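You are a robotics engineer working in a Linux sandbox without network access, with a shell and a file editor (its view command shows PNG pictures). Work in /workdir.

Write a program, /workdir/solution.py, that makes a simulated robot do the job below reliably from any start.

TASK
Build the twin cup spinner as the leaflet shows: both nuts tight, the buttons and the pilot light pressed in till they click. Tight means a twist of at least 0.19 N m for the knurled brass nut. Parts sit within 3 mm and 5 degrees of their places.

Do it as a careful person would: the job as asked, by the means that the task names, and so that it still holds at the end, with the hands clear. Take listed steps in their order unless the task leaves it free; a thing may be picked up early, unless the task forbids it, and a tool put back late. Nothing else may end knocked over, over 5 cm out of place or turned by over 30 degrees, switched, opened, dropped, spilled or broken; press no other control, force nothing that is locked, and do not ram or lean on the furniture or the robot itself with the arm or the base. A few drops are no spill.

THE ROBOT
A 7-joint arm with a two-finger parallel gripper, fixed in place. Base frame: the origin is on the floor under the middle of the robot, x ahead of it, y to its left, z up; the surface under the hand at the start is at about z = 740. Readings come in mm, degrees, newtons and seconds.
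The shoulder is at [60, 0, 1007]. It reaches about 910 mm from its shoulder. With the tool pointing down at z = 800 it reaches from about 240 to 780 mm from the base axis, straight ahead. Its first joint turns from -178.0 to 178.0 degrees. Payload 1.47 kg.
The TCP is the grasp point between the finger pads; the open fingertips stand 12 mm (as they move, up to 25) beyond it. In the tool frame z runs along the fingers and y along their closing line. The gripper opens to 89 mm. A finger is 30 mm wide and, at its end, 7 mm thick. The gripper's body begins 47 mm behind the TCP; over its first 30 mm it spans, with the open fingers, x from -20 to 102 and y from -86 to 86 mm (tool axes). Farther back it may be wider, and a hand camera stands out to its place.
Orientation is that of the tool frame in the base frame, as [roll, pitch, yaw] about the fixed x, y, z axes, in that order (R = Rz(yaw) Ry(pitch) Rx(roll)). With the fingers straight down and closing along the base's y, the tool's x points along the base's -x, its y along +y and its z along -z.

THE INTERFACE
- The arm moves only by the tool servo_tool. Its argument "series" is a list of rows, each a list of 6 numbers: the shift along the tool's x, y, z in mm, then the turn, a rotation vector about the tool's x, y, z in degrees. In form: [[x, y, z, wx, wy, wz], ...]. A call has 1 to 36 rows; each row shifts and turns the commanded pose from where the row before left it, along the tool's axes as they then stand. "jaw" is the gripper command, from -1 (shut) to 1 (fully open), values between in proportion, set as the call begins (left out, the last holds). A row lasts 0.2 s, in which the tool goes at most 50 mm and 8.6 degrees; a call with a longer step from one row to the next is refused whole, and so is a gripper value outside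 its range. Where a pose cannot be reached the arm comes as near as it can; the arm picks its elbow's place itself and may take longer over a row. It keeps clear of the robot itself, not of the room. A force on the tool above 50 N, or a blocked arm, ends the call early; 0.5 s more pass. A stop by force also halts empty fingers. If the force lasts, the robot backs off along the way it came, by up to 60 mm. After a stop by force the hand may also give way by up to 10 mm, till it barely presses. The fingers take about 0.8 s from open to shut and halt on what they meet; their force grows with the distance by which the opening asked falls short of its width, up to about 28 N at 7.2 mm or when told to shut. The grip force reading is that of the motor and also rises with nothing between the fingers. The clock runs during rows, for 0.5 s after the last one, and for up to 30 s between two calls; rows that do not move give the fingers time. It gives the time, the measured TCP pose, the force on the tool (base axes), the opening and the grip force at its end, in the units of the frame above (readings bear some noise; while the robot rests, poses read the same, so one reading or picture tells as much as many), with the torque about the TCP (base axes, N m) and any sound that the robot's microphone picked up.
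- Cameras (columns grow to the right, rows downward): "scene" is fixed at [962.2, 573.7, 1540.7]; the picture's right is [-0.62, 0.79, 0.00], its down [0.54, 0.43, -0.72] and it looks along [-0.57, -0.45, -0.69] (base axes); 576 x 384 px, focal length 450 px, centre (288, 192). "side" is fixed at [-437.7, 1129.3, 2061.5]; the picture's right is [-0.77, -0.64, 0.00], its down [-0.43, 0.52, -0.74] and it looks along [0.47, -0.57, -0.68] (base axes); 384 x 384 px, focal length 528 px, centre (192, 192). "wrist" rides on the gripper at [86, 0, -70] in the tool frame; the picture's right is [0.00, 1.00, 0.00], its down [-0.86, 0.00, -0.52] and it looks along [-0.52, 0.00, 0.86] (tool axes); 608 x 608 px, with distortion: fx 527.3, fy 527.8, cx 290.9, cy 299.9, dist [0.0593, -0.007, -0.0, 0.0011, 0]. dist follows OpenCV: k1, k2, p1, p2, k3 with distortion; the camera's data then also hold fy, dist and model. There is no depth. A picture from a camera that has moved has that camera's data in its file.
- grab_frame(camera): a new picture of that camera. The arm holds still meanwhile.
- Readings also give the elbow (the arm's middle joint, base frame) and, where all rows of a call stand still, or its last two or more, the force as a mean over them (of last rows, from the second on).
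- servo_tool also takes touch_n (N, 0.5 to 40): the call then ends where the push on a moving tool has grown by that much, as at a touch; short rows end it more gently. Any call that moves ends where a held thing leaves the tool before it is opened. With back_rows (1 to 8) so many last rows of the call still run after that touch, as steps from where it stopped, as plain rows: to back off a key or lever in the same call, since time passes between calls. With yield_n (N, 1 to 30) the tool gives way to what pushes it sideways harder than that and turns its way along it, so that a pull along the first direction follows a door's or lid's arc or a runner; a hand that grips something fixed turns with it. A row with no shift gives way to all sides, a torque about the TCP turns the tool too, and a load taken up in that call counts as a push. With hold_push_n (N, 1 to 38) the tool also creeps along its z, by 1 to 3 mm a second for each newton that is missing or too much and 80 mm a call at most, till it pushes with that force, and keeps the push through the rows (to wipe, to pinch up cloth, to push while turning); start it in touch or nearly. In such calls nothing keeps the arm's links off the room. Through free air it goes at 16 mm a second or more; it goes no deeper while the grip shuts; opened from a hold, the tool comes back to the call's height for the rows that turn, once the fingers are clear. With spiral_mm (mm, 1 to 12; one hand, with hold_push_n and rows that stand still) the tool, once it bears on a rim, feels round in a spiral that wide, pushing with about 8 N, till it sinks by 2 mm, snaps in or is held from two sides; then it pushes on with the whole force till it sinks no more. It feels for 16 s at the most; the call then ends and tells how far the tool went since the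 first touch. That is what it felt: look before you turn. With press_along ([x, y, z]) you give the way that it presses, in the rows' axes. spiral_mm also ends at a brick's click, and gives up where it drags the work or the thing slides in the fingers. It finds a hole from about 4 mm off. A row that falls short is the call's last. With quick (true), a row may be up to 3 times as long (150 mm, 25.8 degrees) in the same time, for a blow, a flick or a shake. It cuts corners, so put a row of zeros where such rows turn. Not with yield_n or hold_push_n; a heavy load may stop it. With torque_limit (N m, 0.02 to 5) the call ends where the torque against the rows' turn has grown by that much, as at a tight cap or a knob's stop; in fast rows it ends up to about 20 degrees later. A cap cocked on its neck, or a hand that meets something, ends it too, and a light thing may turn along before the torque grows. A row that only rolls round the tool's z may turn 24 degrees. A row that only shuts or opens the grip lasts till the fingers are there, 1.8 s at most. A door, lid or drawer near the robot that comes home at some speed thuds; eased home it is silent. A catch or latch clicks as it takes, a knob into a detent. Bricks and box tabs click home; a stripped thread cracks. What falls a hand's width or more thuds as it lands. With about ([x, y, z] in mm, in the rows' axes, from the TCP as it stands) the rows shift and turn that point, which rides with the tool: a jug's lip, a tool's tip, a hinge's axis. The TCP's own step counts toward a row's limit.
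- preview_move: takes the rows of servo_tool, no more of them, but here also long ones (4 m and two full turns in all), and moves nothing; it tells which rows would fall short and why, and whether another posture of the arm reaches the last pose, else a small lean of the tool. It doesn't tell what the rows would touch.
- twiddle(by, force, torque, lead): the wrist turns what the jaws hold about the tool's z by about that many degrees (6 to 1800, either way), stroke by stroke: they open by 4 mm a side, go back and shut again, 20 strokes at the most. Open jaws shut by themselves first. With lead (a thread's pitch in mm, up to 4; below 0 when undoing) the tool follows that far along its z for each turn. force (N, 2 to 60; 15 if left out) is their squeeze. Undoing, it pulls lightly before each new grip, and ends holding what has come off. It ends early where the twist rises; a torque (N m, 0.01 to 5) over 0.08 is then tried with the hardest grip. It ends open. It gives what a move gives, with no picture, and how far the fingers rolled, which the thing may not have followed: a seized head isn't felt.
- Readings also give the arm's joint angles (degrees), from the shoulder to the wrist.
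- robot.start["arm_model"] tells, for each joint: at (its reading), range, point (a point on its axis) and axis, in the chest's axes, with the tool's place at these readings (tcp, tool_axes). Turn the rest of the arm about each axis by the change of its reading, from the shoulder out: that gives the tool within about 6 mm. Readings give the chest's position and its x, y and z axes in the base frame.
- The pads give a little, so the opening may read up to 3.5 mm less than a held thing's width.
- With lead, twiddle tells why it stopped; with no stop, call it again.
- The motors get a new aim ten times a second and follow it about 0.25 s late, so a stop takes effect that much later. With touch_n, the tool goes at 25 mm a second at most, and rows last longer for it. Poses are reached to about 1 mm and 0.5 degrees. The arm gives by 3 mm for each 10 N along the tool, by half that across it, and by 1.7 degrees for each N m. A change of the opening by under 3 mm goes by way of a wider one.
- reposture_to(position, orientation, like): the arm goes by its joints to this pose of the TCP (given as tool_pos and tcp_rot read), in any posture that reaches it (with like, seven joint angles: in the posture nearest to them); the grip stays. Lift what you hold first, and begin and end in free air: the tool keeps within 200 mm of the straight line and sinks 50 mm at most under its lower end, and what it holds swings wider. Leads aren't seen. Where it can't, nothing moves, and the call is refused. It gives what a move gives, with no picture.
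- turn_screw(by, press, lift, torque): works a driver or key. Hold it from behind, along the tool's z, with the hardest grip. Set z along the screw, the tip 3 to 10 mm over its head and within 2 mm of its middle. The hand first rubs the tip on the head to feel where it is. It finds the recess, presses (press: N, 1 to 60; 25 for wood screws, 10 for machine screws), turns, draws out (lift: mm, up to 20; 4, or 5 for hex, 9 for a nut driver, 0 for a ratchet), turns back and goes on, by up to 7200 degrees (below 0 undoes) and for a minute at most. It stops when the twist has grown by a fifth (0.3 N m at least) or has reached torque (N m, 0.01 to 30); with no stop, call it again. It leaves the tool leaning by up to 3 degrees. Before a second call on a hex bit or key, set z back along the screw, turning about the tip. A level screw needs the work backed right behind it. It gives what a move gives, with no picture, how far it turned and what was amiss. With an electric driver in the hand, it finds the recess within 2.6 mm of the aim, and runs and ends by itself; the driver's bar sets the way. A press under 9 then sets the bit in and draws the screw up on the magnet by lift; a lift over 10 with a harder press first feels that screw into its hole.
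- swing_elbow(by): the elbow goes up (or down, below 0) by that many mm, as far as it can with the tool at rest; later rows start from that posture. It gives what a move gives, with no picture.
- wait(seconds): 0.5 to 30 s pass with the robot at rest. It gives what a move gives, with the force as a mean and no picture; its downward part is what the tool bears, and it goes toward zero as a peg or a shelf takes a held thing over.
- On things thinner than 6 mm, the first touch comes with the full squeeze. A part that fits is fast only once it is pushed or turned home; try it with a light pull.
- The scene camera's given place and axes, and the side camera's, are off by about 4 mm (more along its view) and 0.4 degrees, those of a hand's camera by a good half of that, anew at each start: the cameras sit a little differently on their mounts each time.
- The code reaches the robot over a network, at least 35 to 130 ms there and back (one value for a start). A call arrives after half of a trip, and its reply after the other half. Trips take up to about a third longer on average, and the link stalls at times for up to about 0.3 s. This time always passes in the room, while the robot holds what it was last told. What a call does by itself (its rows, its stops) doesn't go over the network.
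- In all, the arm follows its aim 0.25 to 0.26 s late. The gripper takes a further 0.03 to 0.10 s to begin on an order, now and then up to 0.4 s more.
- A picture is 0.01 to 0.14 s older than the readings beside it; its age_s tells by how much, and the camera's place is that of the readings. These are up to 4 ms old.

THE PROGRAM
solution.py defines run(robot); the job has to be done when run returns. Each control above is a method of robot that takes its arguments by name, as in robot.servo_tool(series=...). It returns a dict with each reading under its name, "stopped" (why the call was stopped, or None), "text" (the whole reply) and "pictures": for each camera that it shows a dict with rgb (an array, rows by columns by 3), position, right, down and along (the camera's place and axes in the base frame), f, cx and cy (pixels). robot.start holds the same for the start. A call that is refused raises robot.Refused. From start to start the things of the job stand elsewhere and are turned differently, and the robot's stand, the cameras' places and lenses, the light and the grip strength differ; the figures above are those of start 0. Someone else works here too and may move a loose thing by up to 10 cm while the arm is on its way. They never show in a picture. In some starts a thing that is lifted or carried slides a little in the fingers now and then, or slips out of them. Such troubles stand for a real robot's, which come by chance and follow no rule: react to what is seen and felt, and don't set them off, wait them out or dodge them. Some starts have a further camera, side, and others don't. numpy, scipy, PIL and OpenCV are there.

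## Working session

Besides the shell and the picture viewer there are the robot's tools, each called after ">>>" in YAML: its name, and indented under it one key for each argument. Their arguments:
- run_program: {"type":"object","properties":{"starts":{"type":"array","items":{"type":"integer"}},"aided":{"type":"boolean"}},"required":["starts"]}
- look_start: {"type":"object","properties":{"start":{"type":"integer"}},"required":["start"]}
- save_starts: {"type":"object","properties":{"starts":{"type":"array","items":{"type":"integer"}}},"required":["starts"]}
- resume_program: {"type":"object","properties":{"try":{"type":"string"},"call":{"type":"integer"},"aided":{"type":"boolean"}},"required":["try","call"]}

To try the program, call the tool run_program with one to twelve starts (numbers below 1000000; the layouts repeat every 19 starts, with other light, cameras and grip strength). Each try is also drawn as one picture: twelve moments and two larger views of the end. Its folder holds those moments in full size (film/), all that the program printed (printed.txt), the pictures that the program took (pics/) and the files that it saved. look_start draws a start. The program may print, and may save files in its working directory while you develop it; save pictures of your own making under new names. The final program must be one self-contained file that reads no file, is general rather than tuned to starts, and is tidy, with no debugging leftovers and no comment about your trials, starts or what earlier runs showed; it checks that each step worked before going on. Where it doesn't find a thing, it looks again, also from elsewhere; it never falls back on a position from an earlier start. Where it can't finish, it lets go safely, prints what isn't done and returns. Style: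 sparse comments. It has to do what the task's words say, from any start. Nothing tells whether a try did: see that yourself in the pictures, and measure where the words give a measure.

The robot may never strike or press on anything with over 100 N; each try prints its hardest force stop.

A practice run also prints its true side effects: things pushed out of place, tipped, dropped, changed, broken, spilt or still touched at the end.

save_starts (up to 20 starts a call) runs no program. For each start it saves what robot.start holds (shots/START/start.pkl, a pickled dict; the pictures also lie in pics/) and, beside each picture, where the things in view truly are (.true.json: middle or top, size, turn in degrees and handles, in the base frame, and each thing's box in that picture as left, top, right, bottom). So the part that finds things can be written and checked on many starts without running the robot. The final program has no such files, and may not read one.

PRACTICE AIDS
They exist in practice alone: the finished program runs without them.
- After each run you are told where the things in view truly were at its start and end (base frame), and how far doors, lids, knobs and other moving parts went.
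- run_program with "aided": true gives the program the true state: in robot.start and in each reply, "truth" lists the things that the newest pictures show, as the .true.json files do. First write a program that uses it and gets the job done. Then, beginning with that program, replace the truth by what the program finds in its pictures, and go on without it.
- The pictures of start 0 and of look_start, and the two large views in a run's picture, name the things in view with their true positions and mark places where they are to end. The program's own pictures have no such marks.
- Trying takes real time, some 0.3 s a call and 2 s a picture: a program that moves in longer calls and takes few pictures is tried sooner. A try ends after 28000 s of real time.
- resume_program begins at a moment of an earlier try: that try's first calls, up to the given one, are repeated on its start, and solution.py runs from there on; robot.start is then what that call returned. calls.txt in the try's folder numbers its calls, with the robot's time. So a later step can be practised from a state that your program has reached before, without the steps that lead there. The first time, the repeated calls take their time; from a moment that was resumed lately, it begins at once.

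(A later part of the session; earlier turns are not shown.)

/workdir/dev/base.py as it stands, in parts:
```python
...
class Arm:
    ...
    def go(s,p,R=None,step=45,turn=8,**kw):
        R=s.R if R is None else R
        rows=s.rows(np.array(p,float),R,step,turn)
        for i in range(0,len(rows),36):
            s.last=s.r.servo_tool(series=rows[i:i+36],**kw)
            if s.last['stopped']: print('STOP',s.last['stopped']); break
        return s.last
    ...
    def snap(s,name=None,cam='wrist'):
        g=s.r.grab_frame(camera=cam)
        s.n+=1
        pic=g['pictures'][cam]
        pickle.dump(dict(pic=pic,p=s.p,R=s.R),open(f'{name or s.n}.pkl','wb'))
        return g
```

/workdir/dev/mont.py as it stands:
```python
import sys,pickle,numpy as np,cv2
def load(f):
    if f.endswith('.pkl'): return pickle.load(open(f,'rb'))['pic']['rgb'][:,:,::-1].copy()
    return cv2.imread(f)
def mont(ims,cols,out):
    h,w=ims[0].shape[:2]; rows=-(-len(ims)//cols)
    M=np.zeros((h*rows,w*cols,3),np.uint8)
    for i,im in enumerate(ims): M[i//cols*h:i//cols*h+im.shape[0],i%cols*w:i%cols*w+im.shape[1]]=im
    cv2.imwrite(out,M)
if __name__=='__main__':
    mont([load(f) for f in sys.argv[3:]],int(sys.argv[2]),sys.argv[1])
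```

>>> run_program:
  starts: [0]
  aided: true

```text
start 0: the program ran to its end; ended at 178 s after 160 calls; force stops 0; side effects: none; picture: runs/003_start0/film.png
truly, at the start (base frame, mm): motor hood middle [547.0, 498.0, 798.0], turned -21.0 degrees; gear motor middle [338.0, 518.0, 766.0], turned -179.0 degrees; spacer tube middle [410.0, 430.0, 799.0], turned -90.0 degrees; roller post middle [330.0, 70.0, 775.0], turned -90.0 degrees; roller middle [435.0, -145.0, 766.0], turned -154.0 degrees; roller middle [435.0, -205.0, 766.0], turned -154.0 degrees; drip pan middle [301.0, -182.0, 760.0], turned -1.0 degrees; orange foam arm middle [585.0, -235.0, 782.0], turned 90.0 degrees; gear motor middle [305.0, 435.0, 778.0], turned -66.0 degrees; spacer tube middle [410.0, 370.0, 799.0], turned -90.0 degrees; roller post middle [330.0, 0.0, 775.0], turned -90.0 degrees; roller middle [435.0, -265.0, 766.0], turned -154.0 degrees; roller middle [435.0, -325.0, 766.0], turned -154.0 degrees; drip pan middle [326.0, -346.0, 760.0], turned -54.0 degrees; orange foam arm middle [505.0, -235.0, 782.0], turned 90.0 degrees; knurled brass nut middle [647.0, 306.0, 747.0], turned 119.0 degrees
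truly, at the end (base frame, mm): motor hood middle [545.0, 502.0, 798.0], turned -24.0 degrees; gear motor middle [338.0, 518.0, 766.0], turned -179.0 degrees; spacer tube middle [410.0, 430.0, 799.0], turned -90.0 degrees; roller post middle [330.0, 70.0, 775.0], turned -90.0 degrees; roller middle [435.0, -145.0, 766.0], turned -154.0 degrees; roller middle [435.0, -205.0, 766.0], turned -154.0 degrees; drip pan middle [301.0, -182.0, 760.0], turned -1.0 degrees; orange foam arm middle [585.0, -235.0, 782.0], turned 90.0 degrees; gear motor middle [305.0, 435.0, 778.0], turned -66.0 degrees; spacer tube middle [410.0, 370.0, 799.0], turned -90.0 degrees; roller post middle [330.0, 0.0, 775.0], turned -90.0 degrees; roller middle [435.0, -265.0, 766.0], turned -154.0 degrees; roller middle [435.0, -325.0, 766.0], turned -154.0 degrees; drip pan middle [326.0, -346.0, 760.0], turned -54.0 degrees; orange foam arm middle [505.0, -235.0, 782.0], turned 90.0 degrees; knurled brass nut middle [647.0, 306.0, 747.0], turned 119.0 degrees
'centre': [301.0, -182.0, 760.0], 'size': [80.0, 54.0, 16.0], 'yaw': -1.0, 'tilt': 0, 'foot_top_z': [752.0, 768.0]}
{'name': 'drip pan', 'centre': [326.0, -346.0, 760.0], 'size': [80.0, 54.0, 16.0], 'yaw': -54.0, 'tilt': 0, 'foot_top_z': [752.0, 768.0]}
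{'name': 'gear motor', 'centre': [305.0, 435.0, 778.0], 'size': [76.0, 46.0, 52.0], 'yaw': -66.0, 'tilt': 0, 'foot_top_z': [752.0, 804.0]}
{'name': 'gear motor', 'centre': [338.0, 518.0, 766.0], 'size': [76.0, 46.0, 52.0], 'yaw': -179.0, 'tilt': 0, 'foot_top_z': [740.0, 792.0]}
{'name': 'knurled brass nut', 'centre': [647.0, 306.0, 747.0], 'size': [25.0, 25.0, 14.0], 'yaw': 119.0, 'tilt': 0, 'foot_top_z': [740.0, 754.0]}
{'name': 'motor hood', 'centre': [545.0, 502.0, 798.0], 'size': [53.0, 200.0, 98.0], 'yaw': -24.0, 'tilt': 5, 'foot_top_z': [740.0, 856.0]}
{'name': 'motor hood', 'centre': [547.0, 498.0, 798.0], 'size': [53.0, 200.0, 98.0], 'yaw': -21.0, 'tilt': 5, 'foot_top_z': [740.0, 857.0]}
{'name': 'motor hood', 'centre': [548.0, 500.0, 801.0], 'size': [53.0, 200.0, 98.0], 'yaw': -23.0, 'tilt': 0, 'foot_top_z': [752.0, 850.0]}
{'name': 'orange foam arm', 'centre': [505.0, -235.0, 782.0], 'size': [47.0, 47.0, 210.0], 'yaw': 90.0, 'tilt': 90, 'foot_top_z': [758.0, 806.0]}
{'name': 'orange foam arm', 'centre': [585.0, -235.0, 782.0], 'size': [47.0, 47.0, 210.0], 'yaw': 90.0, 'tilt': 90, 'foot_top_z': [758.0, 806.0]}
{'name': 'roller', 'centre': [435.0, -325.0, 766.0], 'size': [18.0, 18.0, 27.0], 'yaw': -154.0, 'tilt': 90, 'foot_top_z': [757.0, 775.0]}
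{'name': 'roller', 'centre': [435.0, -265.0, 766.0], 'size': [18.0, 18.0, 27.0], 'yaw': -154.0, 'tilt': 90, 'foot_top_z': [757.0, 775.0]}
{'name': 'roller', 'centre': [435.0, -205.0, 766.0], 'size': [18.0, 18.0, 27.0], 'yaw': -154.0, 'tilt': 90, 'foot_top_z': [757.0, 775.0]}
{'name': 'roller', 'centre': [435.0, -145.0, 766.0], 'size': [18.0, 18.0, 27.0], 'yaw': -154.0, 'tilt': 90, 'foot_top_z': [757.0, 775.0]}
{'name': 'roller post', 'centre': [330.0, 0.0, 775.0], 'size': [10.0, 42.0, 46.0], 'yaw': -90.0, 'tilt': 0, 'foot_top_z': [752.0, 798.0]}
{'name': 'roller post', 'centre': [330.0, 70.0, 775.0], 'size': [10.0, 42.0, 46.0], 'yaw': -90.0, 'tilt': 0, 'foot_top_z': [752.0, 798.0]}
{'name': 'spacer tube', 'centre': [410.0, 370.0, 799.0], 'size': [14.0, 13.0, 94.0], 'yaw': -90.0, 'tilt': 0, 'foot_top_z': [752.0, 846.0]}
{'name': 'spacer tube', 'centre': [410.0, 430.0, 799.0], 'size': [14.0, 13.0, 94.0], 'yaw': -90.0, 'tilt': 0, 'foot_top_z': [752.0, 846.0]}
```

```bash
cd /workdir; head -32 runs/003_start0/printed.txt; cd runs/003_start0; python3 ../../dev/mont.py ../../pics/m1.png 3 mot0.pkl mot1.pkl mot2.pkl mot3.pkl pock0.pkl pock2.pkl;  python3 ../../dev/mont.py ../../pics/m2.png 3 post0.pkl post1.pkl rol0.pkl rol1.pkl rol2.pkl sock0.pkl; python3 ../../dev/mont.py ../../pics/m3.png 3 arm0.pkl arm1.pkl arm2.pkl arm3.pkl pan0.pkl tube0.pkl; python3 ../../dev/mont.py ../../pics/m4.png 3 hood0.pkl hood1.pkl nut0.pkl but0.pkl pil1.pkl tube1.pkl
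```

```text
plate0 [-0.1 -1.  -0.4] [122.7, -46.8, -83.1, 87.9, -33.6, 113.7, -140.6]
pock0 [-0.2  0.4  0.4] [134.3, -54.0, -93.4, 103.4, -38.5, 92.1, -127.9]
pock1 [-0.1 -0.8  0.6] [101.4, -49.7, -65.5, 142.4, -60.3, 66.1, -109.8]
post0 [-0.8 -0.2 -0.8] [91.5, -61.0, -73.8, 147.1, -50.9, 80.6, -123.6]
rol0 [ 1.  -1.6  0.6] [98.4, -68.9, -93.8, 110.2, -62.1, 98.6, -154.0]
rol1 [ 1.8  0.6 -0.9] [43.1, -94.8, -90.0, 159.8, -103.5, 68.0, -155.4]
arm0 [-0.2  0.  -0.1] [117.5, -60.3, -93.7, 66.0, -59.1, 119.9, -174.3]
arm1 [0.1 0.6 0.1] [38.6, -94.5, -76.4, 149.8, -84.9, 72.3, -171.0]
hood0 [ -20.5 -108.5   -3.6] [174.9, -57.7, -93.3, 72.0, -53.3, 98.3, -111.2]
nut0 [-23.9  11.1  32.3] [175.5, -79.3, -93.5, 57.5, -74.4, 96.4, -126.6]
but0 [2.  3.8 5.9] [167.4, -67.7, -92.8, 98.3, -75.6, 88.9, -50.0]
pil0 [-0.3 -0.   0.9] [154.2, -55.5, -88.7, 130.2, -58.3, 88.2, 8.7]
post1 [0.3 0.8 0.4] [130.2, -58.9, -81.5, 141.9, -63.9, 104.8, 0.0]
pock2 [ 1.7  0.2 -0. ] [173.6, -57.4, -100.9, 84.7, -64.7, 111.0, -18.2]
sock0 [-0.6 -1.1 -0.3] [108.6, -76.6, -79.4, 125.1, -72.2, 89.8, -34.9]
rol2 [-0.3 -0.8 -0.1] [91.3, -69.3, -83.2, 141.0, -89.5, 101.1, -38.0]
arm2 [-0.7  0.1  0.1] [108.1, -68.0, -86.1, 116.9, -85.3, 100.1, -46.0]
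pan0 [-0.2 -0.5  0.1] [45.3, -95.1, -73.9, 152.5, -76.9, 101.7, -71.3]
mot0 [1.3 0.3 2.2] [175.3, -41.4, -114.3, 119.2, -48.9, 31.8, -1.0]
mot1 [  0.3 -53.2 125.5] [175.2, -51.6, -91.9, 100.7, -52.9, 70.4, 2.5]
mot2 [-51.8 -32.6 114.2] [175.2, -51.6, -91.9, 100.7, -52.9, 70.4, 2.5]
mot3 [-0.3  1.1  0.8] [174.0, -26.9, -102.7, 118.3, -43.8, 59.5, 93.4]
tube0 [ 0.8 -0.7  0.3] [169.0, -37.5, -106.8, 102.8, -39.9, 69.6, 74.2]
nut1 [ 1.1 -1.9 -0.6] [155.0, -48.1, -107.7, 117.2, -30.3, 68.0, 64.7]
pil1 [-0.2 -0.9 -0.5] [141.6, -46.8, -101.4, 127.6, -27.3, 69.0, 61.1]
plate1 [-0.1  0.6  0.7] [105.8, -44.4, -73.6, 107.0, -49.3, 80.3, 39.8]
pan1 [-0.2  1.2 -0. ] [72.1, -62.7, -81.5, 128.5, -56.8, 97.0, 20.0]
arm3 [-0.7 -0.6  0.5] [74.5, -69.3, -84.9, 133.5, -77.0, 69.7, 28.8]
pock3 [ 0.4  0.4 -0.2] [94.4, -50.8, -88.7, 129.9, -28.6, 52.1, 113.2]
plate2 [-0.7  1.6 -0.6] [81.8, -35.6, -70.8, 111.9, -34.6, 83.1, 109.8]
hood1 [-0.5  2.  -0.4] [128.7, -2.6, -88.8, 124.8, 10.1, 33.4, 152.2]
tube1 [-0.4 -0.7 -0.6] [79.6, -14.0, -35.9, 154.3, 1.4, 9.6, 161.0]
```

View /workdir/pics/m1.png

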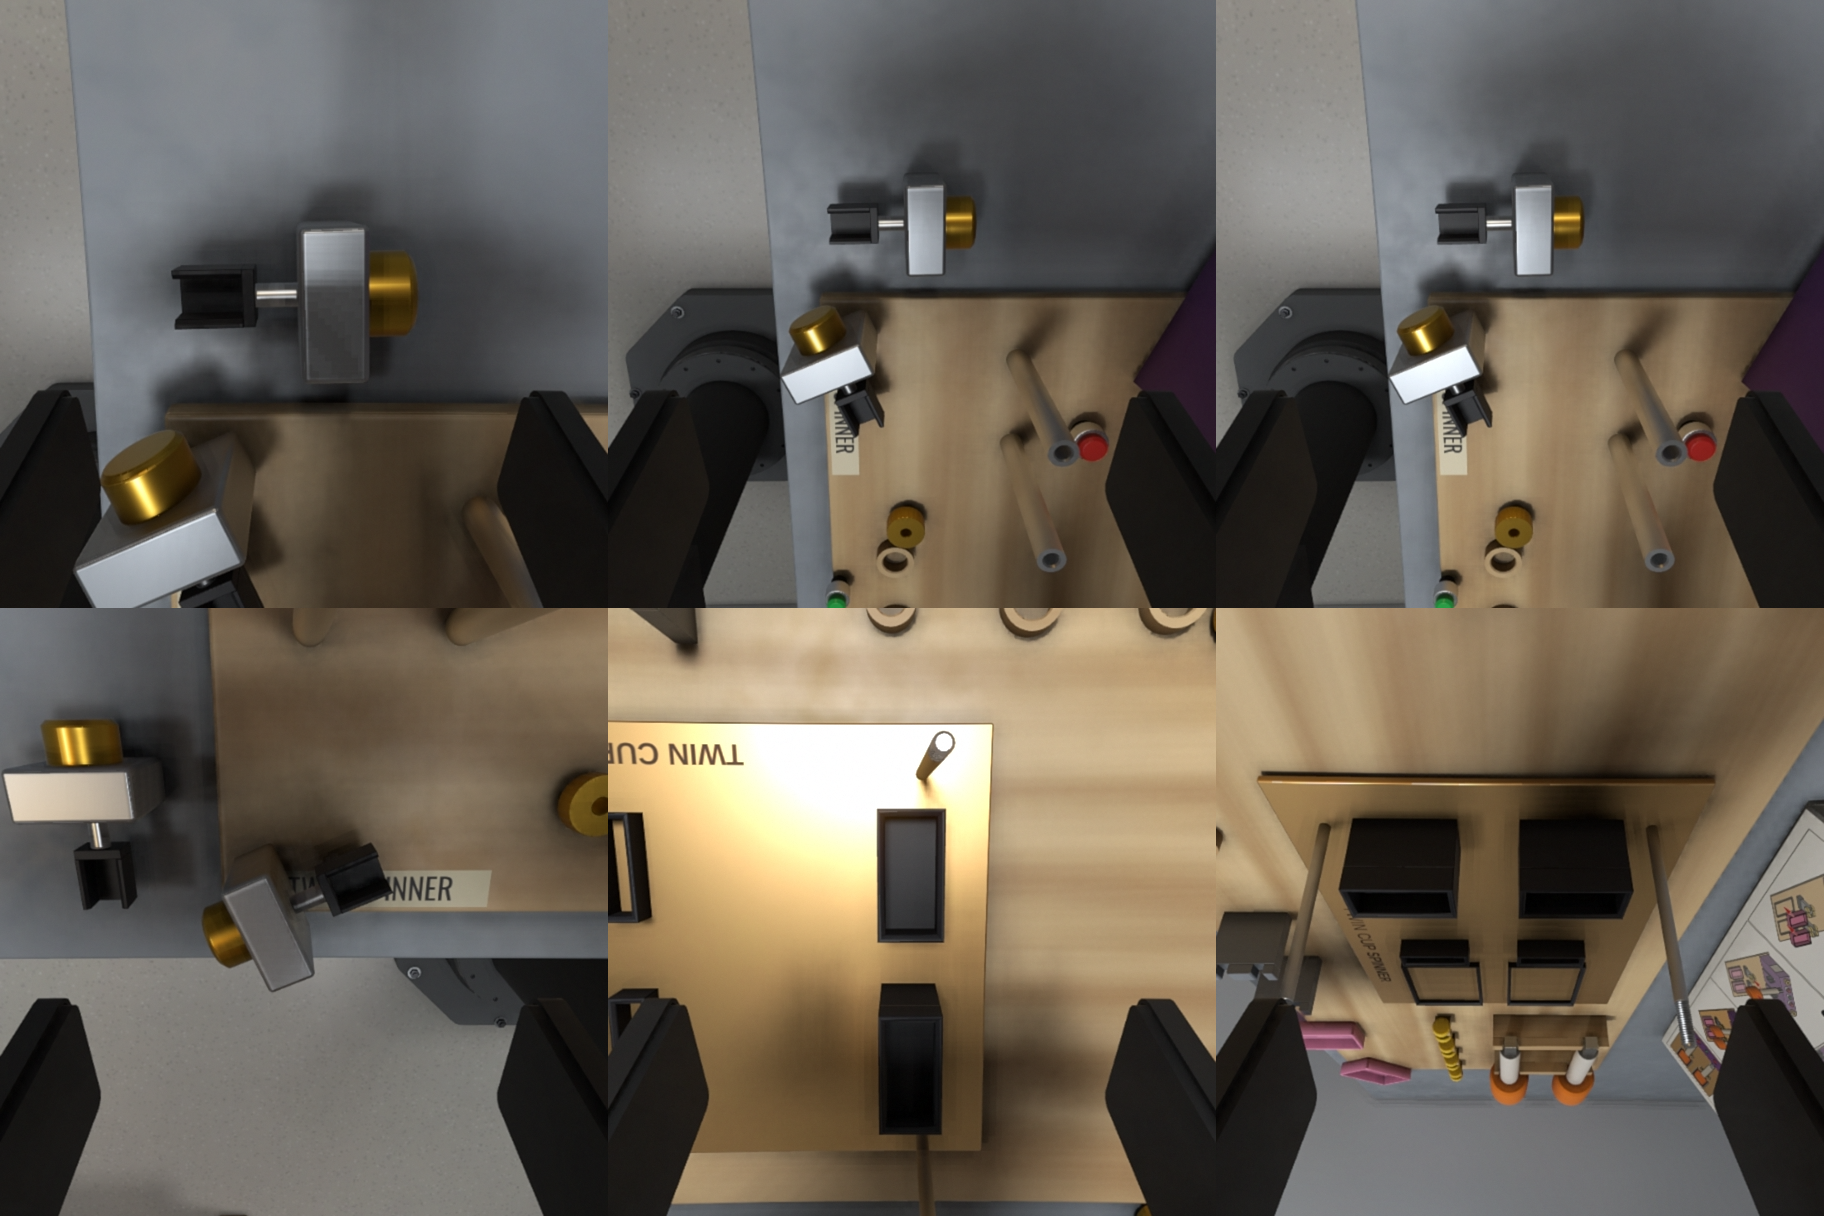

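View /workdir/pics/m2.png

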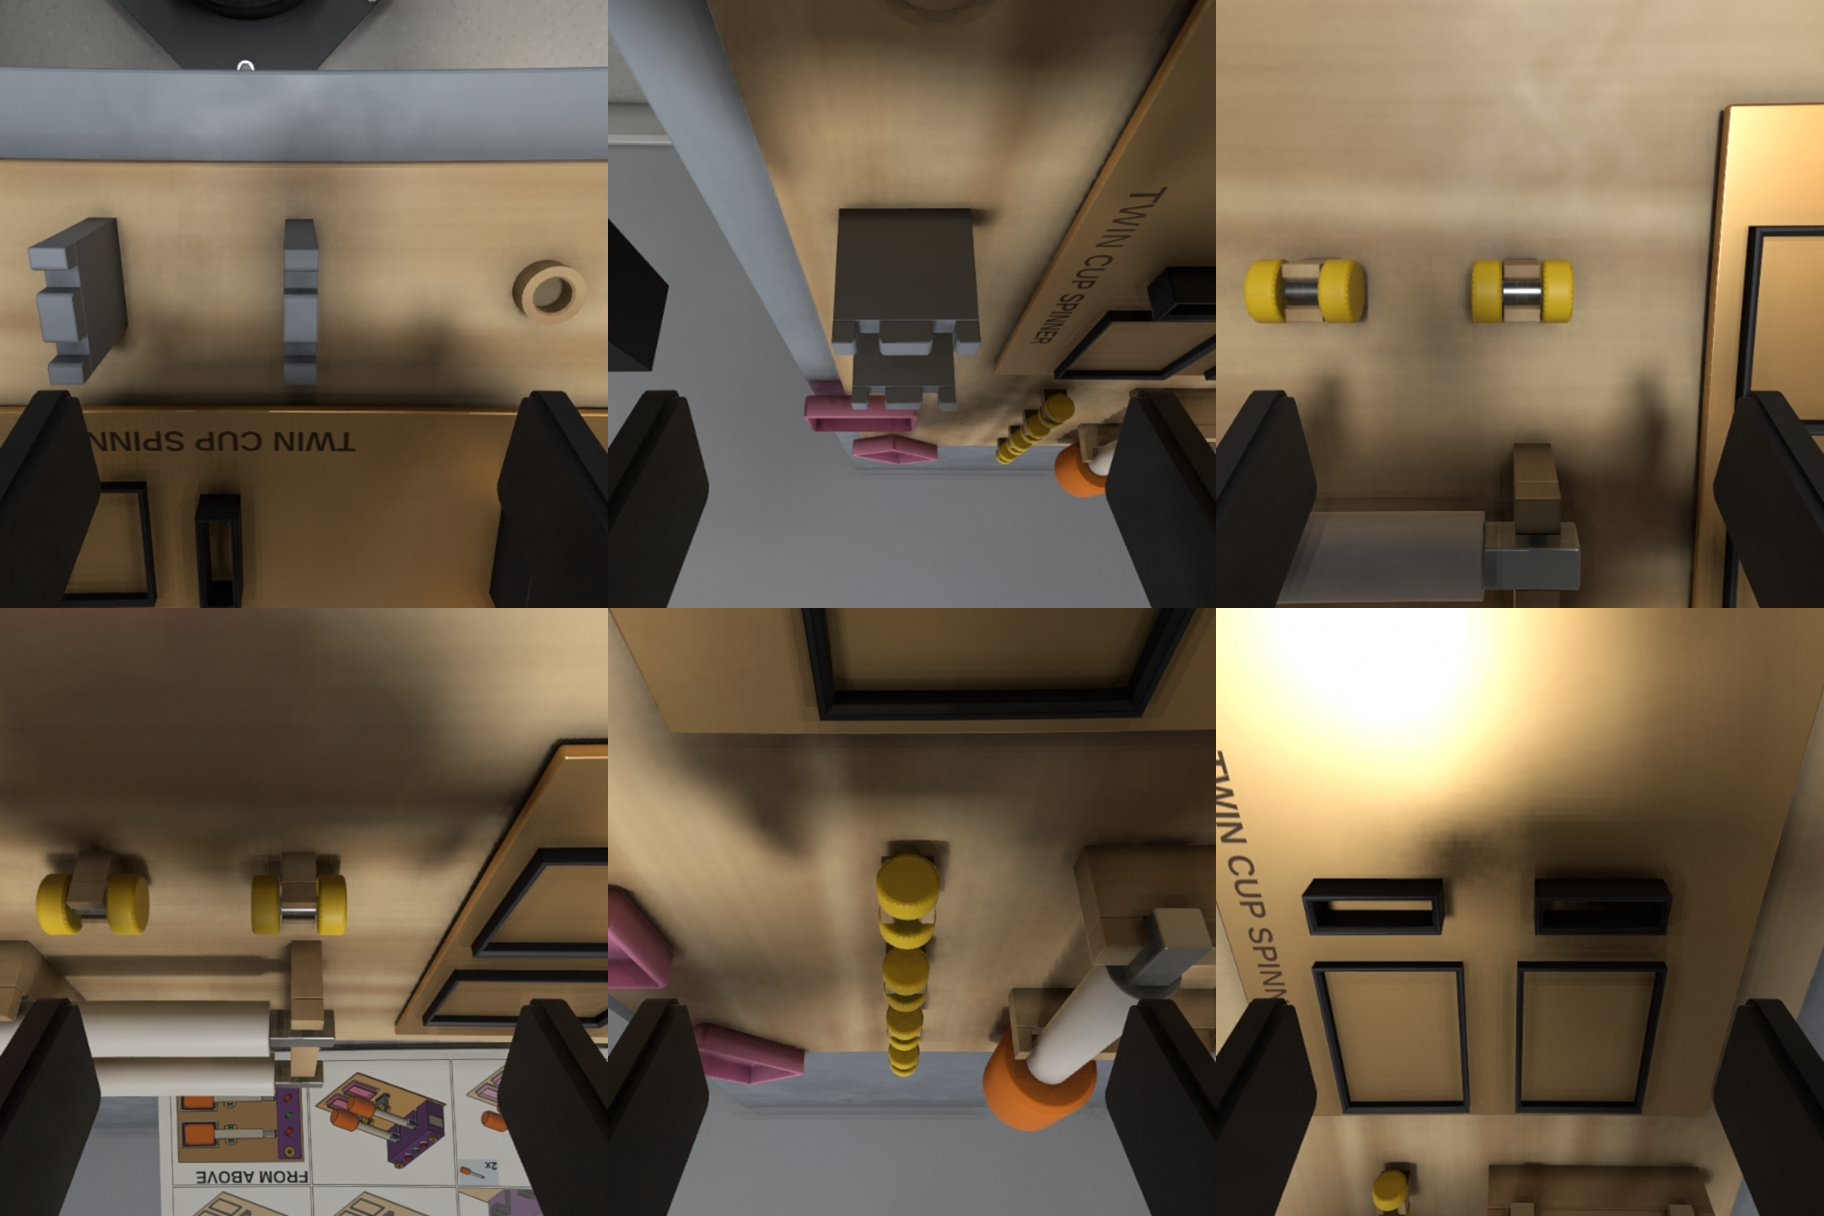

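View /workdir/pics/m3.png

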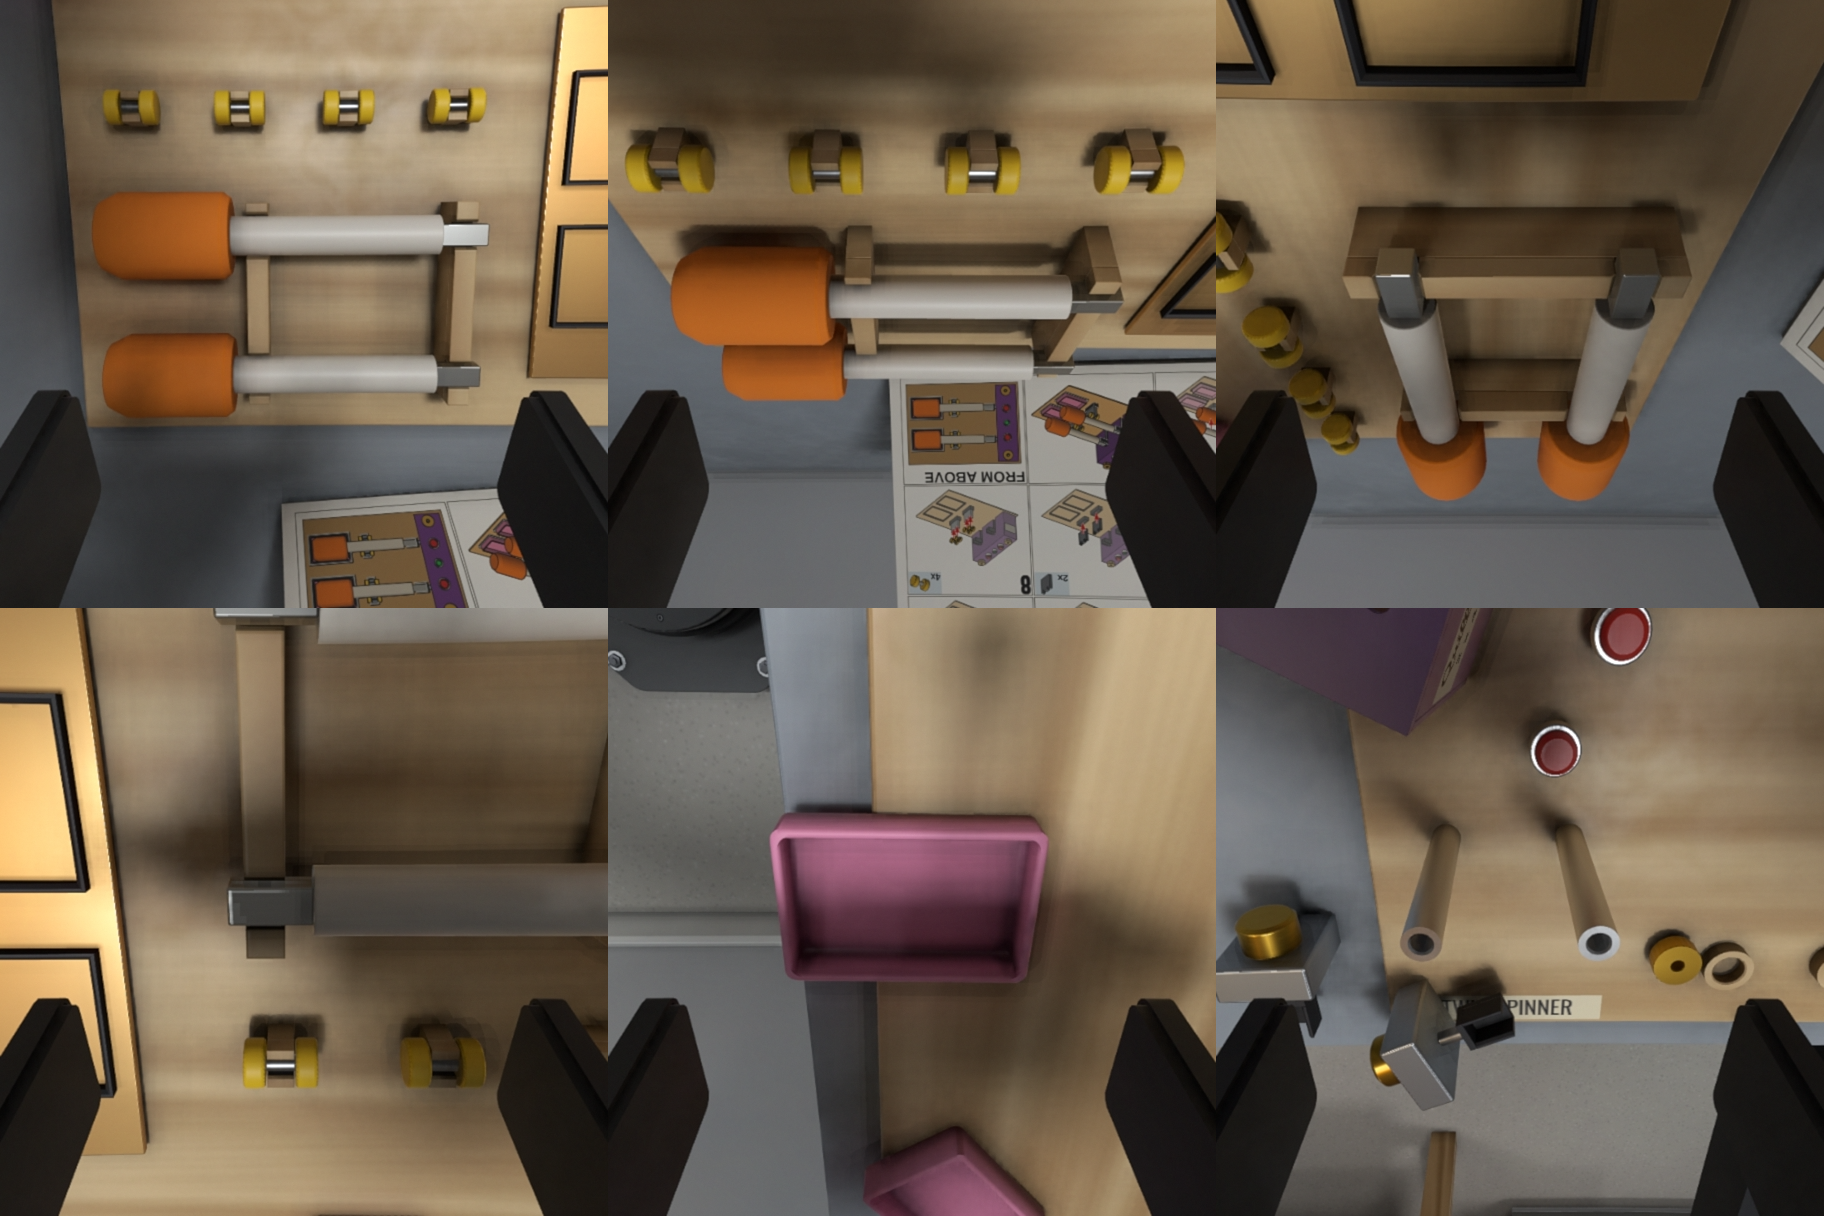

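View /workdir/pics/m4.png

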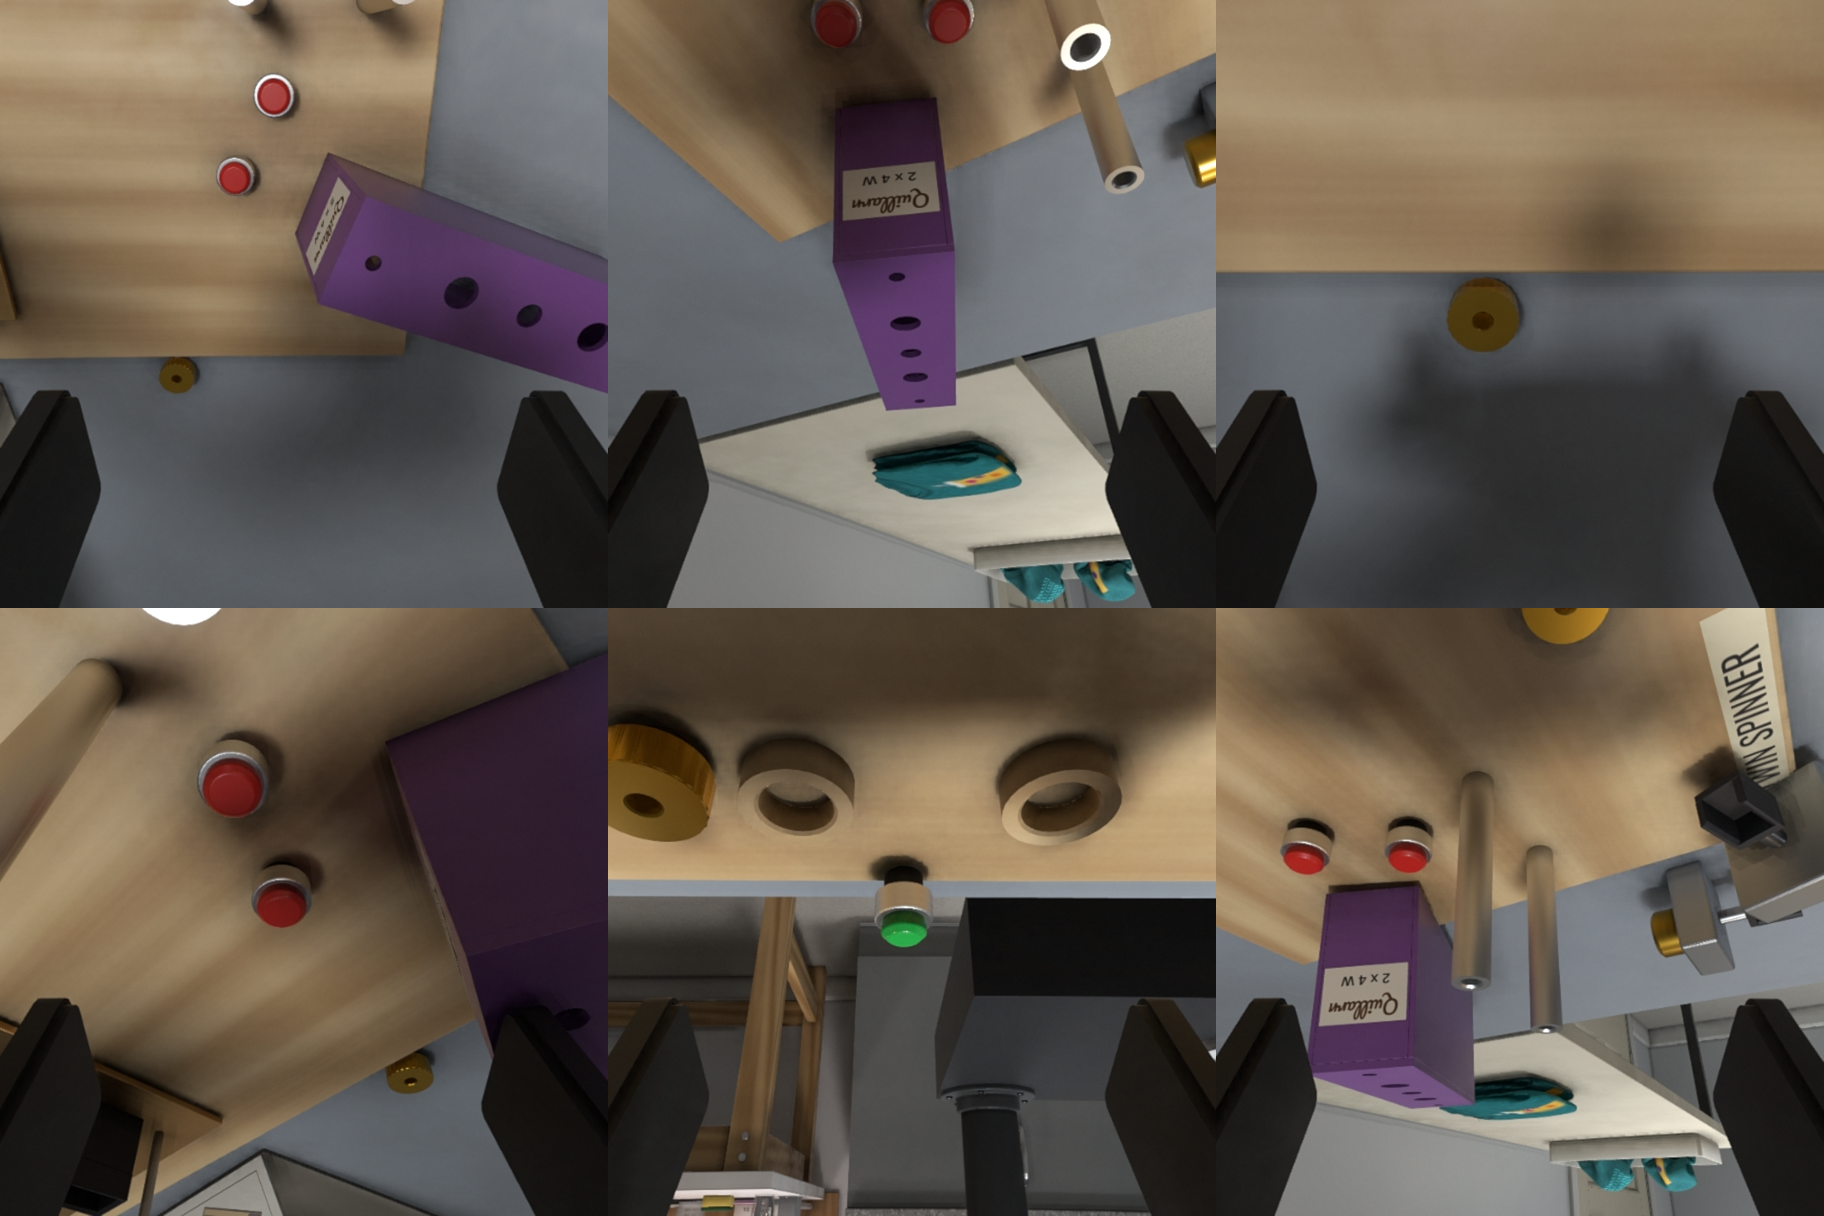

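```bash
cd /workdir; cat dev/base.py > solution.py; cat >> solution.py <<'E'
import time
def run(robot):
    a=Arm(robot)
    def st(tag):
        l=a.last; print(tag,l['time'],l['tool_pos'],l['tcp_rot'],l['ft_force'],l['width'],l['grasp_force'],np.round(l['joint angles']).astype(int).tolist(),l['stopped'])
    a.last=robot.reposture_to(position=[450,100,1050],orientation=[180,0,0],like=[12,-10,0,100,0,100,12]); st('rep'); print(a.last['text'])
    a.last=robot.wait(seconds=0.5); st('w')
    for p in ([450,400,1000],[600,400,950],[300,500,950],[300,-300,950],[400,100,900]):
        a.go(p); st('go')
        a.last=robot.wait(seconds=0.5); st(' w')
        a.last=robot.wait(seconds=0.5); st(' w')
    for i in range(2):
        a.last=robot.servo_tool(series=[[0]*6]); st('zero')
    for d in (0.3,0.3,0.3,-0.3,-0.3,-0.3):
        a.last=robot.servo_tool(series=[[d,0,0,0,0,0]]); st(f'd{d}')
    a.last=robot.servo_tool(series=[[0,45,0,0,0,0]]*2); st('+90')
    a.last=robot.servo_tool(series=[[0]*6]); st('zero')
    a.last=robot.servo_tool(series=[[0,-45,0,0,0,0]]*2); st('-90')
    a.last=robot.servo_tool(series=[[0]*6]); st('zero')
    a.go([480,270,930]); 
    for j in (0.5,0,-0.5,-1):
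        a.last=robot.servo_tool(series=[[0]*6],jaw=j); st(f'jaw{j}')
        a.snap(f'jaw{j}')
    a.go([370,-100,930]); a.go([370,-100,790])
    a.last=robot.servo_tool(series=[[0,0,1,0,0,0]]*20,touch_n=3); st('touch'); print(a.last['text'][:200], [k for k in a.last])
    a.last=robot.wait(seconds=0.5); st(' w')
    for i in range(3):
        a.last=robot.servo_tool(series=[[0,0,2,0,0,0],[0]*6,[0]*6]); st('push2')
    for i in range(4):
        a.last=robot.servo_tool(series=[[0,0,-2,0,0,0],[0]*6,[0]*6]); st('back2')
    a.go([370,-100,930])
    a.snap('s1','scene')
    t=time.time(); x=np.random.rand(1000,1000); x@x; print('t',time.time()-t)
    print(' '*1500)
E
```

```text
(no output)
```

>>> run_program:
  starts: [0]

```text
start 0: the program ran to its end; ended at 69 s after 51 calls; force stops 0; side effects: none; picture: runs/004_start0/film.png
truly, at the start (base frame, mm): motor hood middle [547.0, 498.0, 798.0], turned -21.0 degrees; gear motor middle [338.0, 518.0, 766.0], turned -179.0 degrees; spacer tube middle [410.0, 430.0, 799.0], turned -90.0 degrees; roller post middle [330.0, 70.0, 775.0], turned -90.0 degrees; roller middle [435.0, -145.0, 766.0], turned -154.0 degrees; roller middle [435.0, -205.0, 766.0], turned -154.0 degrees; drip pan middle [301.0, -182.0, 760.0], turned -1.0 degrees; orange foam arm middle [585.0, -235.0, 782.0], turned 90.0 degrees; gear motor middle [305.0, 435.0, 778.0], turned -66.0 degrees; spacer tube middle [410.0, 370.0, 799.0], turned -90.0 degrees; roller post middle [330.0, 0.0, 775.0], turned -90.0 degrees; roller middle [435.0, -265.0, 766.0], turned -154.0 degrees; roller middle [435.0, -325.0, 766.0], turned -154.0 degrees; drip pan middle [326.0, -346.0, 760.0], turned -54.0 degrees; orange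 foam arm middle [505.0, -235.0, 782.0], turned 90.0 degrees; knurled brass nut middle [647.0, 306.0, 747.0], turned 119.0 degrees
truly, at the end (base frame, mm): motor hood middle [547.0, 498.0, 798.0], turned -21.0 degrees; gear motor middle [338.0, 518.0, 766.0], turned -179.0 degrees; spacer tube middle [410.0, 430.0, 799.0], turned -90.0 degrees; roller post middle [330.0, 70.0, 775.0], turned -90.0 degrees; roller middle [435.0, -145.0, 766.0], turned -155.0 degrees; roller middle [435.0, -205.0, 766.0], turned -155.0 degrees; drip pan middle [301.0, -182.0, 760.0], turned -1.0 degrees; orange foam arm middle [585.0, -235.0, 782.0], turned 90.0 degrees; gear motor middle [305.0, 435.0, 778.0], turned -66.0 degrees; spacer tube middle [410.0, 370.0, 799.0], turned -90.0 degrees; roller post middle [330.0, 0.0, 775.0], turned -90.0 degrees; roller middle [435.0, -265.0, 766.0], turned -155.0 degrees; roller middle [435.0, -325.0, 766.0], turned -155.0 degrees; drip pan middle [326.0, -346.0, 760.0], turned -54.0 degrees; orange foam arm middle [505.0, -235.0, 782.0], turned 90.0 degrees; knurled brass nut middle [647.0, 306.0, 747.0], turned 119.0 degrees
tion', 'chest axes', 'stopped in row 16', 'pictures']
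 w 58.9 [368.7, -100.2, 776.5] [179.9, 0.1, 0.0] [0.6, 0.1, -0.6] 0.1 22.6 [-4, -3, -14, 159, -2, 25, -16] None
push2 60.0 [368.8, -100.3, 776.4] [179.9, 0.1, 0.0] [-1.5, 0.6, 5.4] 0.1 21.8 [-4, -3, -14, 159, -2, 25, -16] None
push2 61.1 [368.8, -100.3, 776.4] [179.9, 0.1, 0.0] [-4.2, 0.9, 10.7] 0.1 22.1 [-4, -3, -14, 159, -2, 25, -16] None
push2 62.3 [368.8, -100.3, 776.4] [179.9, 0.0, 0.0] [-6.3, 2.7, 16.8] 0.1 21.9 [-4, -3, -14, 159, -2, 25, -16] None
back2 63.4 [368.9, -100.3, 776.4] [179.9, 0.1, 0.0] [-4.9, 1.1, 10.7] 0.1 21.5 [-4, -3, -14, 159, -2, 25, -16] None
back2 64.6 [368.9, -100.3, 776.4] [179.9, 0.1, 0.0] [-2.3, 0.9, 5.6] 0.1 22.0 [-4, -3, -14, 159, -2, 25, -16] None
back2 66.5 [368.2, -100.9, 776.3] [179.9, 0.1, 0.0] [0.3, -0.7, -0.1] 0.1 22.0 [-4, -3, -14, 159, -2, 25, -16] None
back2 67.6 [368.1, -101.1, 778.2] [179.9, 0.1, 0.0] [0.1, -0.8, -0.5] 0.1 22.7 [-4, -4, -14, 159, -2, 25, -16] None
t 0.039487600326538086
```

```bash
cd /workdir; cat runs/004_start0/printed.txt | cut -c1-220 | grep -v '^ *$'; cd runs/004_start0; python3 ../../dev/mont.py ../../pics/m1.png 3 jaw0.pkl jaw-0.5.pkl jaw-1.pkl
```

```text
rep 3.6 [449.8, 99.8, 1049.9] [179.9, 0.1, 0.0] [-0.7, -0.4, -0.8] 88.7 0.0 [-10, -16, 21, 119, 6, 77, 9] None
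time: 3.6
tool_pos: [449.8, 99.8, 1049.9]
tcp_rot: [179.9, 0.1, 0.0]
ft_force: [-0.7, -0.4, -0.8]
ft_torque: [0.02, 0.03, -0.01]
width: 88.7
grasp_force: 0.0
joint angles: [-10.1, -16.0, 21.4, 118.6, 5.8, 76.6, 9.2]
elbow: [29.3, 26.2, 1303.1]
chest position: [-0.1, 0.2, 1006.8]
chest axes: [[1.0, 0.0, 0.0], [0.0, 1.0, 0.0], [0.0, 0.0, 1.0]]
w 4.7 [449.9, 99.7, 1050.1] [179.9, 0.1, 0.0] [0.1, 1.0, -0.9] 88.7 0.0 [-10, -16, 21, 119, 6, 77, 9] None
go 6.6 [450.1, 401.1, 1001.7] [179.7, 0.2, -0.1] [0.5, -0.2, 0.9] 88.7 0.0 [13, 21, 40, 90, -14, 75, 55] None
 w 7.7 [449.4, 400.8, 1001.3] [179.9, 0.1, 0.0] [0.2, -0.8, 0.2] 88.7 0.0 [13, 20, 40, 90, -13, 75, 55] None
 w 8.7 [449.4, 400.8, 1001.4] [179.9, 0.1, 0.0] [1.0, 0.4, 0.1] 88.7 0.2 [13, 20, 40, 90, -13, 75, 55] None
go 10.2 [598.7, 400.6, 948.1] [179.8, 0.3, 0.1] [0.1, 0.4, 0.2] 88.7 0.0 [21, 49, 32, 53, -24, 84, 46] None
 w 11.2 [599.0, 400.4, 948.8] [179.9, 0.1, 0.0] [-0.6, -0.4, 0.7] 88.7 0.0 [21, 49, 32, 53, -24, 83, 46] None
 w 12.3 [599.1, 400.4, 948.8] [179.9, 0.1, 0.0] [-1.0, 0.3, 0.4] 88.7 0.0 [21, 49, 32, 53, -24, 83, 46] None
go 14.4 [300.7, 499.6, 951.3] [179.8, 0.0, -0.1] [-0.2, 0.7, 0.0] 88.7 0.1 [27, 22, 44, 97, -16, 67, 75] None
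 w 15.5 [300.4, 499.9, 951.4] [179.9, 0.1, 0.0] [0.1, -0.8, 0.3] 88.7 0.0 [27, 22, 44, 97, -16, 67, 75] None
 w 16.5 [300.4, 499.8, 951.4] [179.9, 0.1, 0.0] [-0.1, 0.9, 0.8] 88.7 0.0 [27, 22, 44, 97, -16, 67, 75] None
go 21.4 [302.0, -299.9, 947.3] [179.9, 0.1, 0.0] [0.2, -0.4, 0.3] 88.7 0.2 [-13, -18, -36, 136, -12, 60, -41] None
 w 22.5 [302.0, -299.9, 947.3] [179.9, 0.1, 0.0] [0.1, -0.4, -0.5] 88.7 0.1 [-13, -18, -36, 136, -12, 60, -41] None
 w 23.5 [302.0, -299.9, 947.3] [179.9, 0.1, 0.0] [-0.1, -0.4, -0.7] 88.7 0.1 [-13, -18, -36, 136, -12, 60, -41] None
go 26.8 [398.9, 100.0, 900.4] [179.9, 0.2, 0.0] [-0.2, 0.2, -0.3] 88.7 0.0 [9, -17, 7, 146, 3, 51, 14] None
 w 27.9 [398.9, 100.1, 900.6] [179.9, 0.1, 0.0] [0.3, -1.3, 0.2] 88.7 0.1 [9, -17, 7, 146, 3, 51, 14] None
 w 28.9 [398.9, 100.1, 900.6] [179.9, 0.1, 0.0] [0.1, 0.1, 0.3] 88.7 0.0 [9, -17, 7, 146, 3, 51, 14] None
zero 30.4 [399.5, 101.6, 900.8] [179.9, 0.1, 0.0] [0.6, -0.9, 0.1] 88.7 0.1 [9, -17, 8, 146, 3, 51, 14] None
zero 31.1 [399.5, 101.5, 900.8] [179.9, 0.1, 0.0] [0.9, 0.0, -0.1] 88.7 0.0 [9, -17, 8, 146, 3, 51, 14] None
d0.3 31.9 [399.9, 100.8, 900.8] [179.9, 0.1, 0.0] [-0.2, 0.8, -0.5] 88.7 0.0 [9, -17, 7, 146, 3, 51, 14] None
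d0.3 32.6 [399.8, 100.9, 900.8] [179.9, 0.1, 0.0] [-0.3, 0.1, -0.3] 88.7 0.0 [9, -17, 7, 146, 3, 51, 14] None
d0.3 33.4 [400.8, 99.8, 900.7] [179.9, 0.1, 0.0] [-0.8, -0.1, -0.3] 88.7 0.1 [9, -17, 7, 146, 3, 51, 14] None
d-0.3 34.1 [400.7, 99.9, 900.7] [179.9, 0.1, 0.0] [-0.2, 1.1, -0.4] 88.7 0.0 [9, -17, 7, 146, 3, 51, 14] None
d-0.3 34.9 [399.8, 99.2, 900.7] [179.9, 0.1, 0.0] [0.2, -0.2, -0.5] 88.7 0.0 [9, -17, 7, 146, 3, 51, 14] None
d-0.3 35.6 [399.8, 99.3, 900.7] [179.9, 0.1, 0.0] [-0.1, 0.2, -0.4] 88.7 0.1 [9, -17, 7, 146, 3, 51, 14] None
+90 37.3 [400.2, 9.9, 899.9] [179.9, 0.1, 0.0] [0.6, -0.8, 0.1] 88.7 0.1 [3, -20, -1, 149, -1, 52, 2] None
zero 38.8 [398.9, 9.2, 900.1] [179.9, 0.1, 0.0] [0.3, 0.0, 0.7] 88.7 0.1 [3, -20, -1, 149, -1, 52, 2] None
-90 40.5 [399.6, 99.8, 900.2] [179.9, 0.1, 0.0] [-0.6, 0.4, 1.0] 88.7 0.1 [9, -17, 7, 146, 3, 51, 14] None
zero 42.1 [399.6, 99.6, 900.1] [179.9, 0.1, 0.0] [-0.6, -0.6, -0.1] 88.7 0.0 [9, -17, 7, 146, 3, 51, 14] None
jaw0.5 46.2 [481.2, 270.7, 930.2] [179.9, 0.1, 0.0] [0.0, -0.6, 0.2] 66.6 0.0 [16, 8, 18, 114, -3, 59, 35] None
jaw0 47.4 [481.2, 270.7, 930.2] [179.9, 0.1, 0.0] [0.4, -0.5, -0.2] 44.0 0.1 [16, 8, 18, 114, -3, 59, 35] None
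jaw-0.5 48.4 [481.2, 270.7, 930.2] [179.9, 0.1, 0.0] [0.9, -0.4, -0.6] 22.0 0.1 [16, 8, 18, 114, -3, 59, 35] None
jaw-1 49.5 [481.2, 270.7, 930.2] [179.9, 0.1, 0.0] [0.4, 0.1, -0.6] 0.1 22.6 [16, 8, 18, 114, -3, 59, 35] None
touch 57.8 [368.7, -100.2, 776.5] [179.9, 0.1, 0.0] [-0.5, 0.7, 1.2] 0.1 22.8 [-4, -3, -14, 159, -2, 25, -16] stopped in row 16: the force on the tool changed by as much as was asked; the commanded pose now lies on the r
time: 57.8
tool_pos: [368.7, -100.2, 776.5]
tcp_rot: [179.9, 0.1, 0.0]
ft_force: [-0.5, 0.7, 1.2]
ft_torque: [0.01, -0.01, 0.0]
width: 0.1
grasp_force: 22.8
joint angles: [-4.2, -3.3, -14.1, 158.6, -2 ['stopped', 'text', 'time', 'tool_pos', 'tcp_rot', 'ft_force', 'ft_torque', 'width', 'grasp_force', 'joint angles', 'elbow', "joints allow a turn about the tool's z of", 'chest
 w 58.9 [368.7, -100.2, 776.5] [179.9, 0.1, 0.0] [0.6, 0.1, -0.6] 0.1 22.6 [-4, -3, -14, 159, -2, 25, -16] None
push2 60.0 [368.8, -100.3, 776.4] [179.9, 0.1, 0.0] [-1.5, 0.6, 5.4] 0.1 21.8 [-4, -3, -14, 159, -2, 25, -16] None
push2 61.1 [368.8, -100.3, 776.4] [179.9, 0.1, 0.0] [-4.2, 0.9, 10.7] 0.1 22.1 [-4, -3, -14, 159, -2, 25, -16] None
push2 62.3 [368.8, -100.3, 776.4] [179.9, 0.0, 0.0] [-6.3, 2.7, 16.8] 0.1 21.9 [-4, -3, -14, 159, -2, 25, -16] None
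back2 63.4 [368.9, -100.3, 776.4] [179.9, 0.1, 0.0] [-4.9, 1.1, 10.7] 0.1 21.5 [-4, -3, -14, 159, -2, 25, -16] None
back2 64.6 [368.9, -100.3, 776.4] [179.9, 0.1, 0.0] [-2.3, 0.9, 5.6] 0.1 22.0 [-4, -3, -14, 159, -2, 25, -16] None
back2 66.5 [368.2, -100.9, 776.3] [179.9, 0.1, 0.0] [0.3, -0.7, -0.1] 0.1 22.0 [-4, -3, -14, 159, -2, 25, -16] None
back2 67.6 [368.1, -101.1, 778.2] [179.9, 0.1, 0.0] [0.1, -0.8, -0.5] 0.1 22.7 [-4, -4, -14, 159, -2, 25, -16] None
t 0.039487600326538086
```

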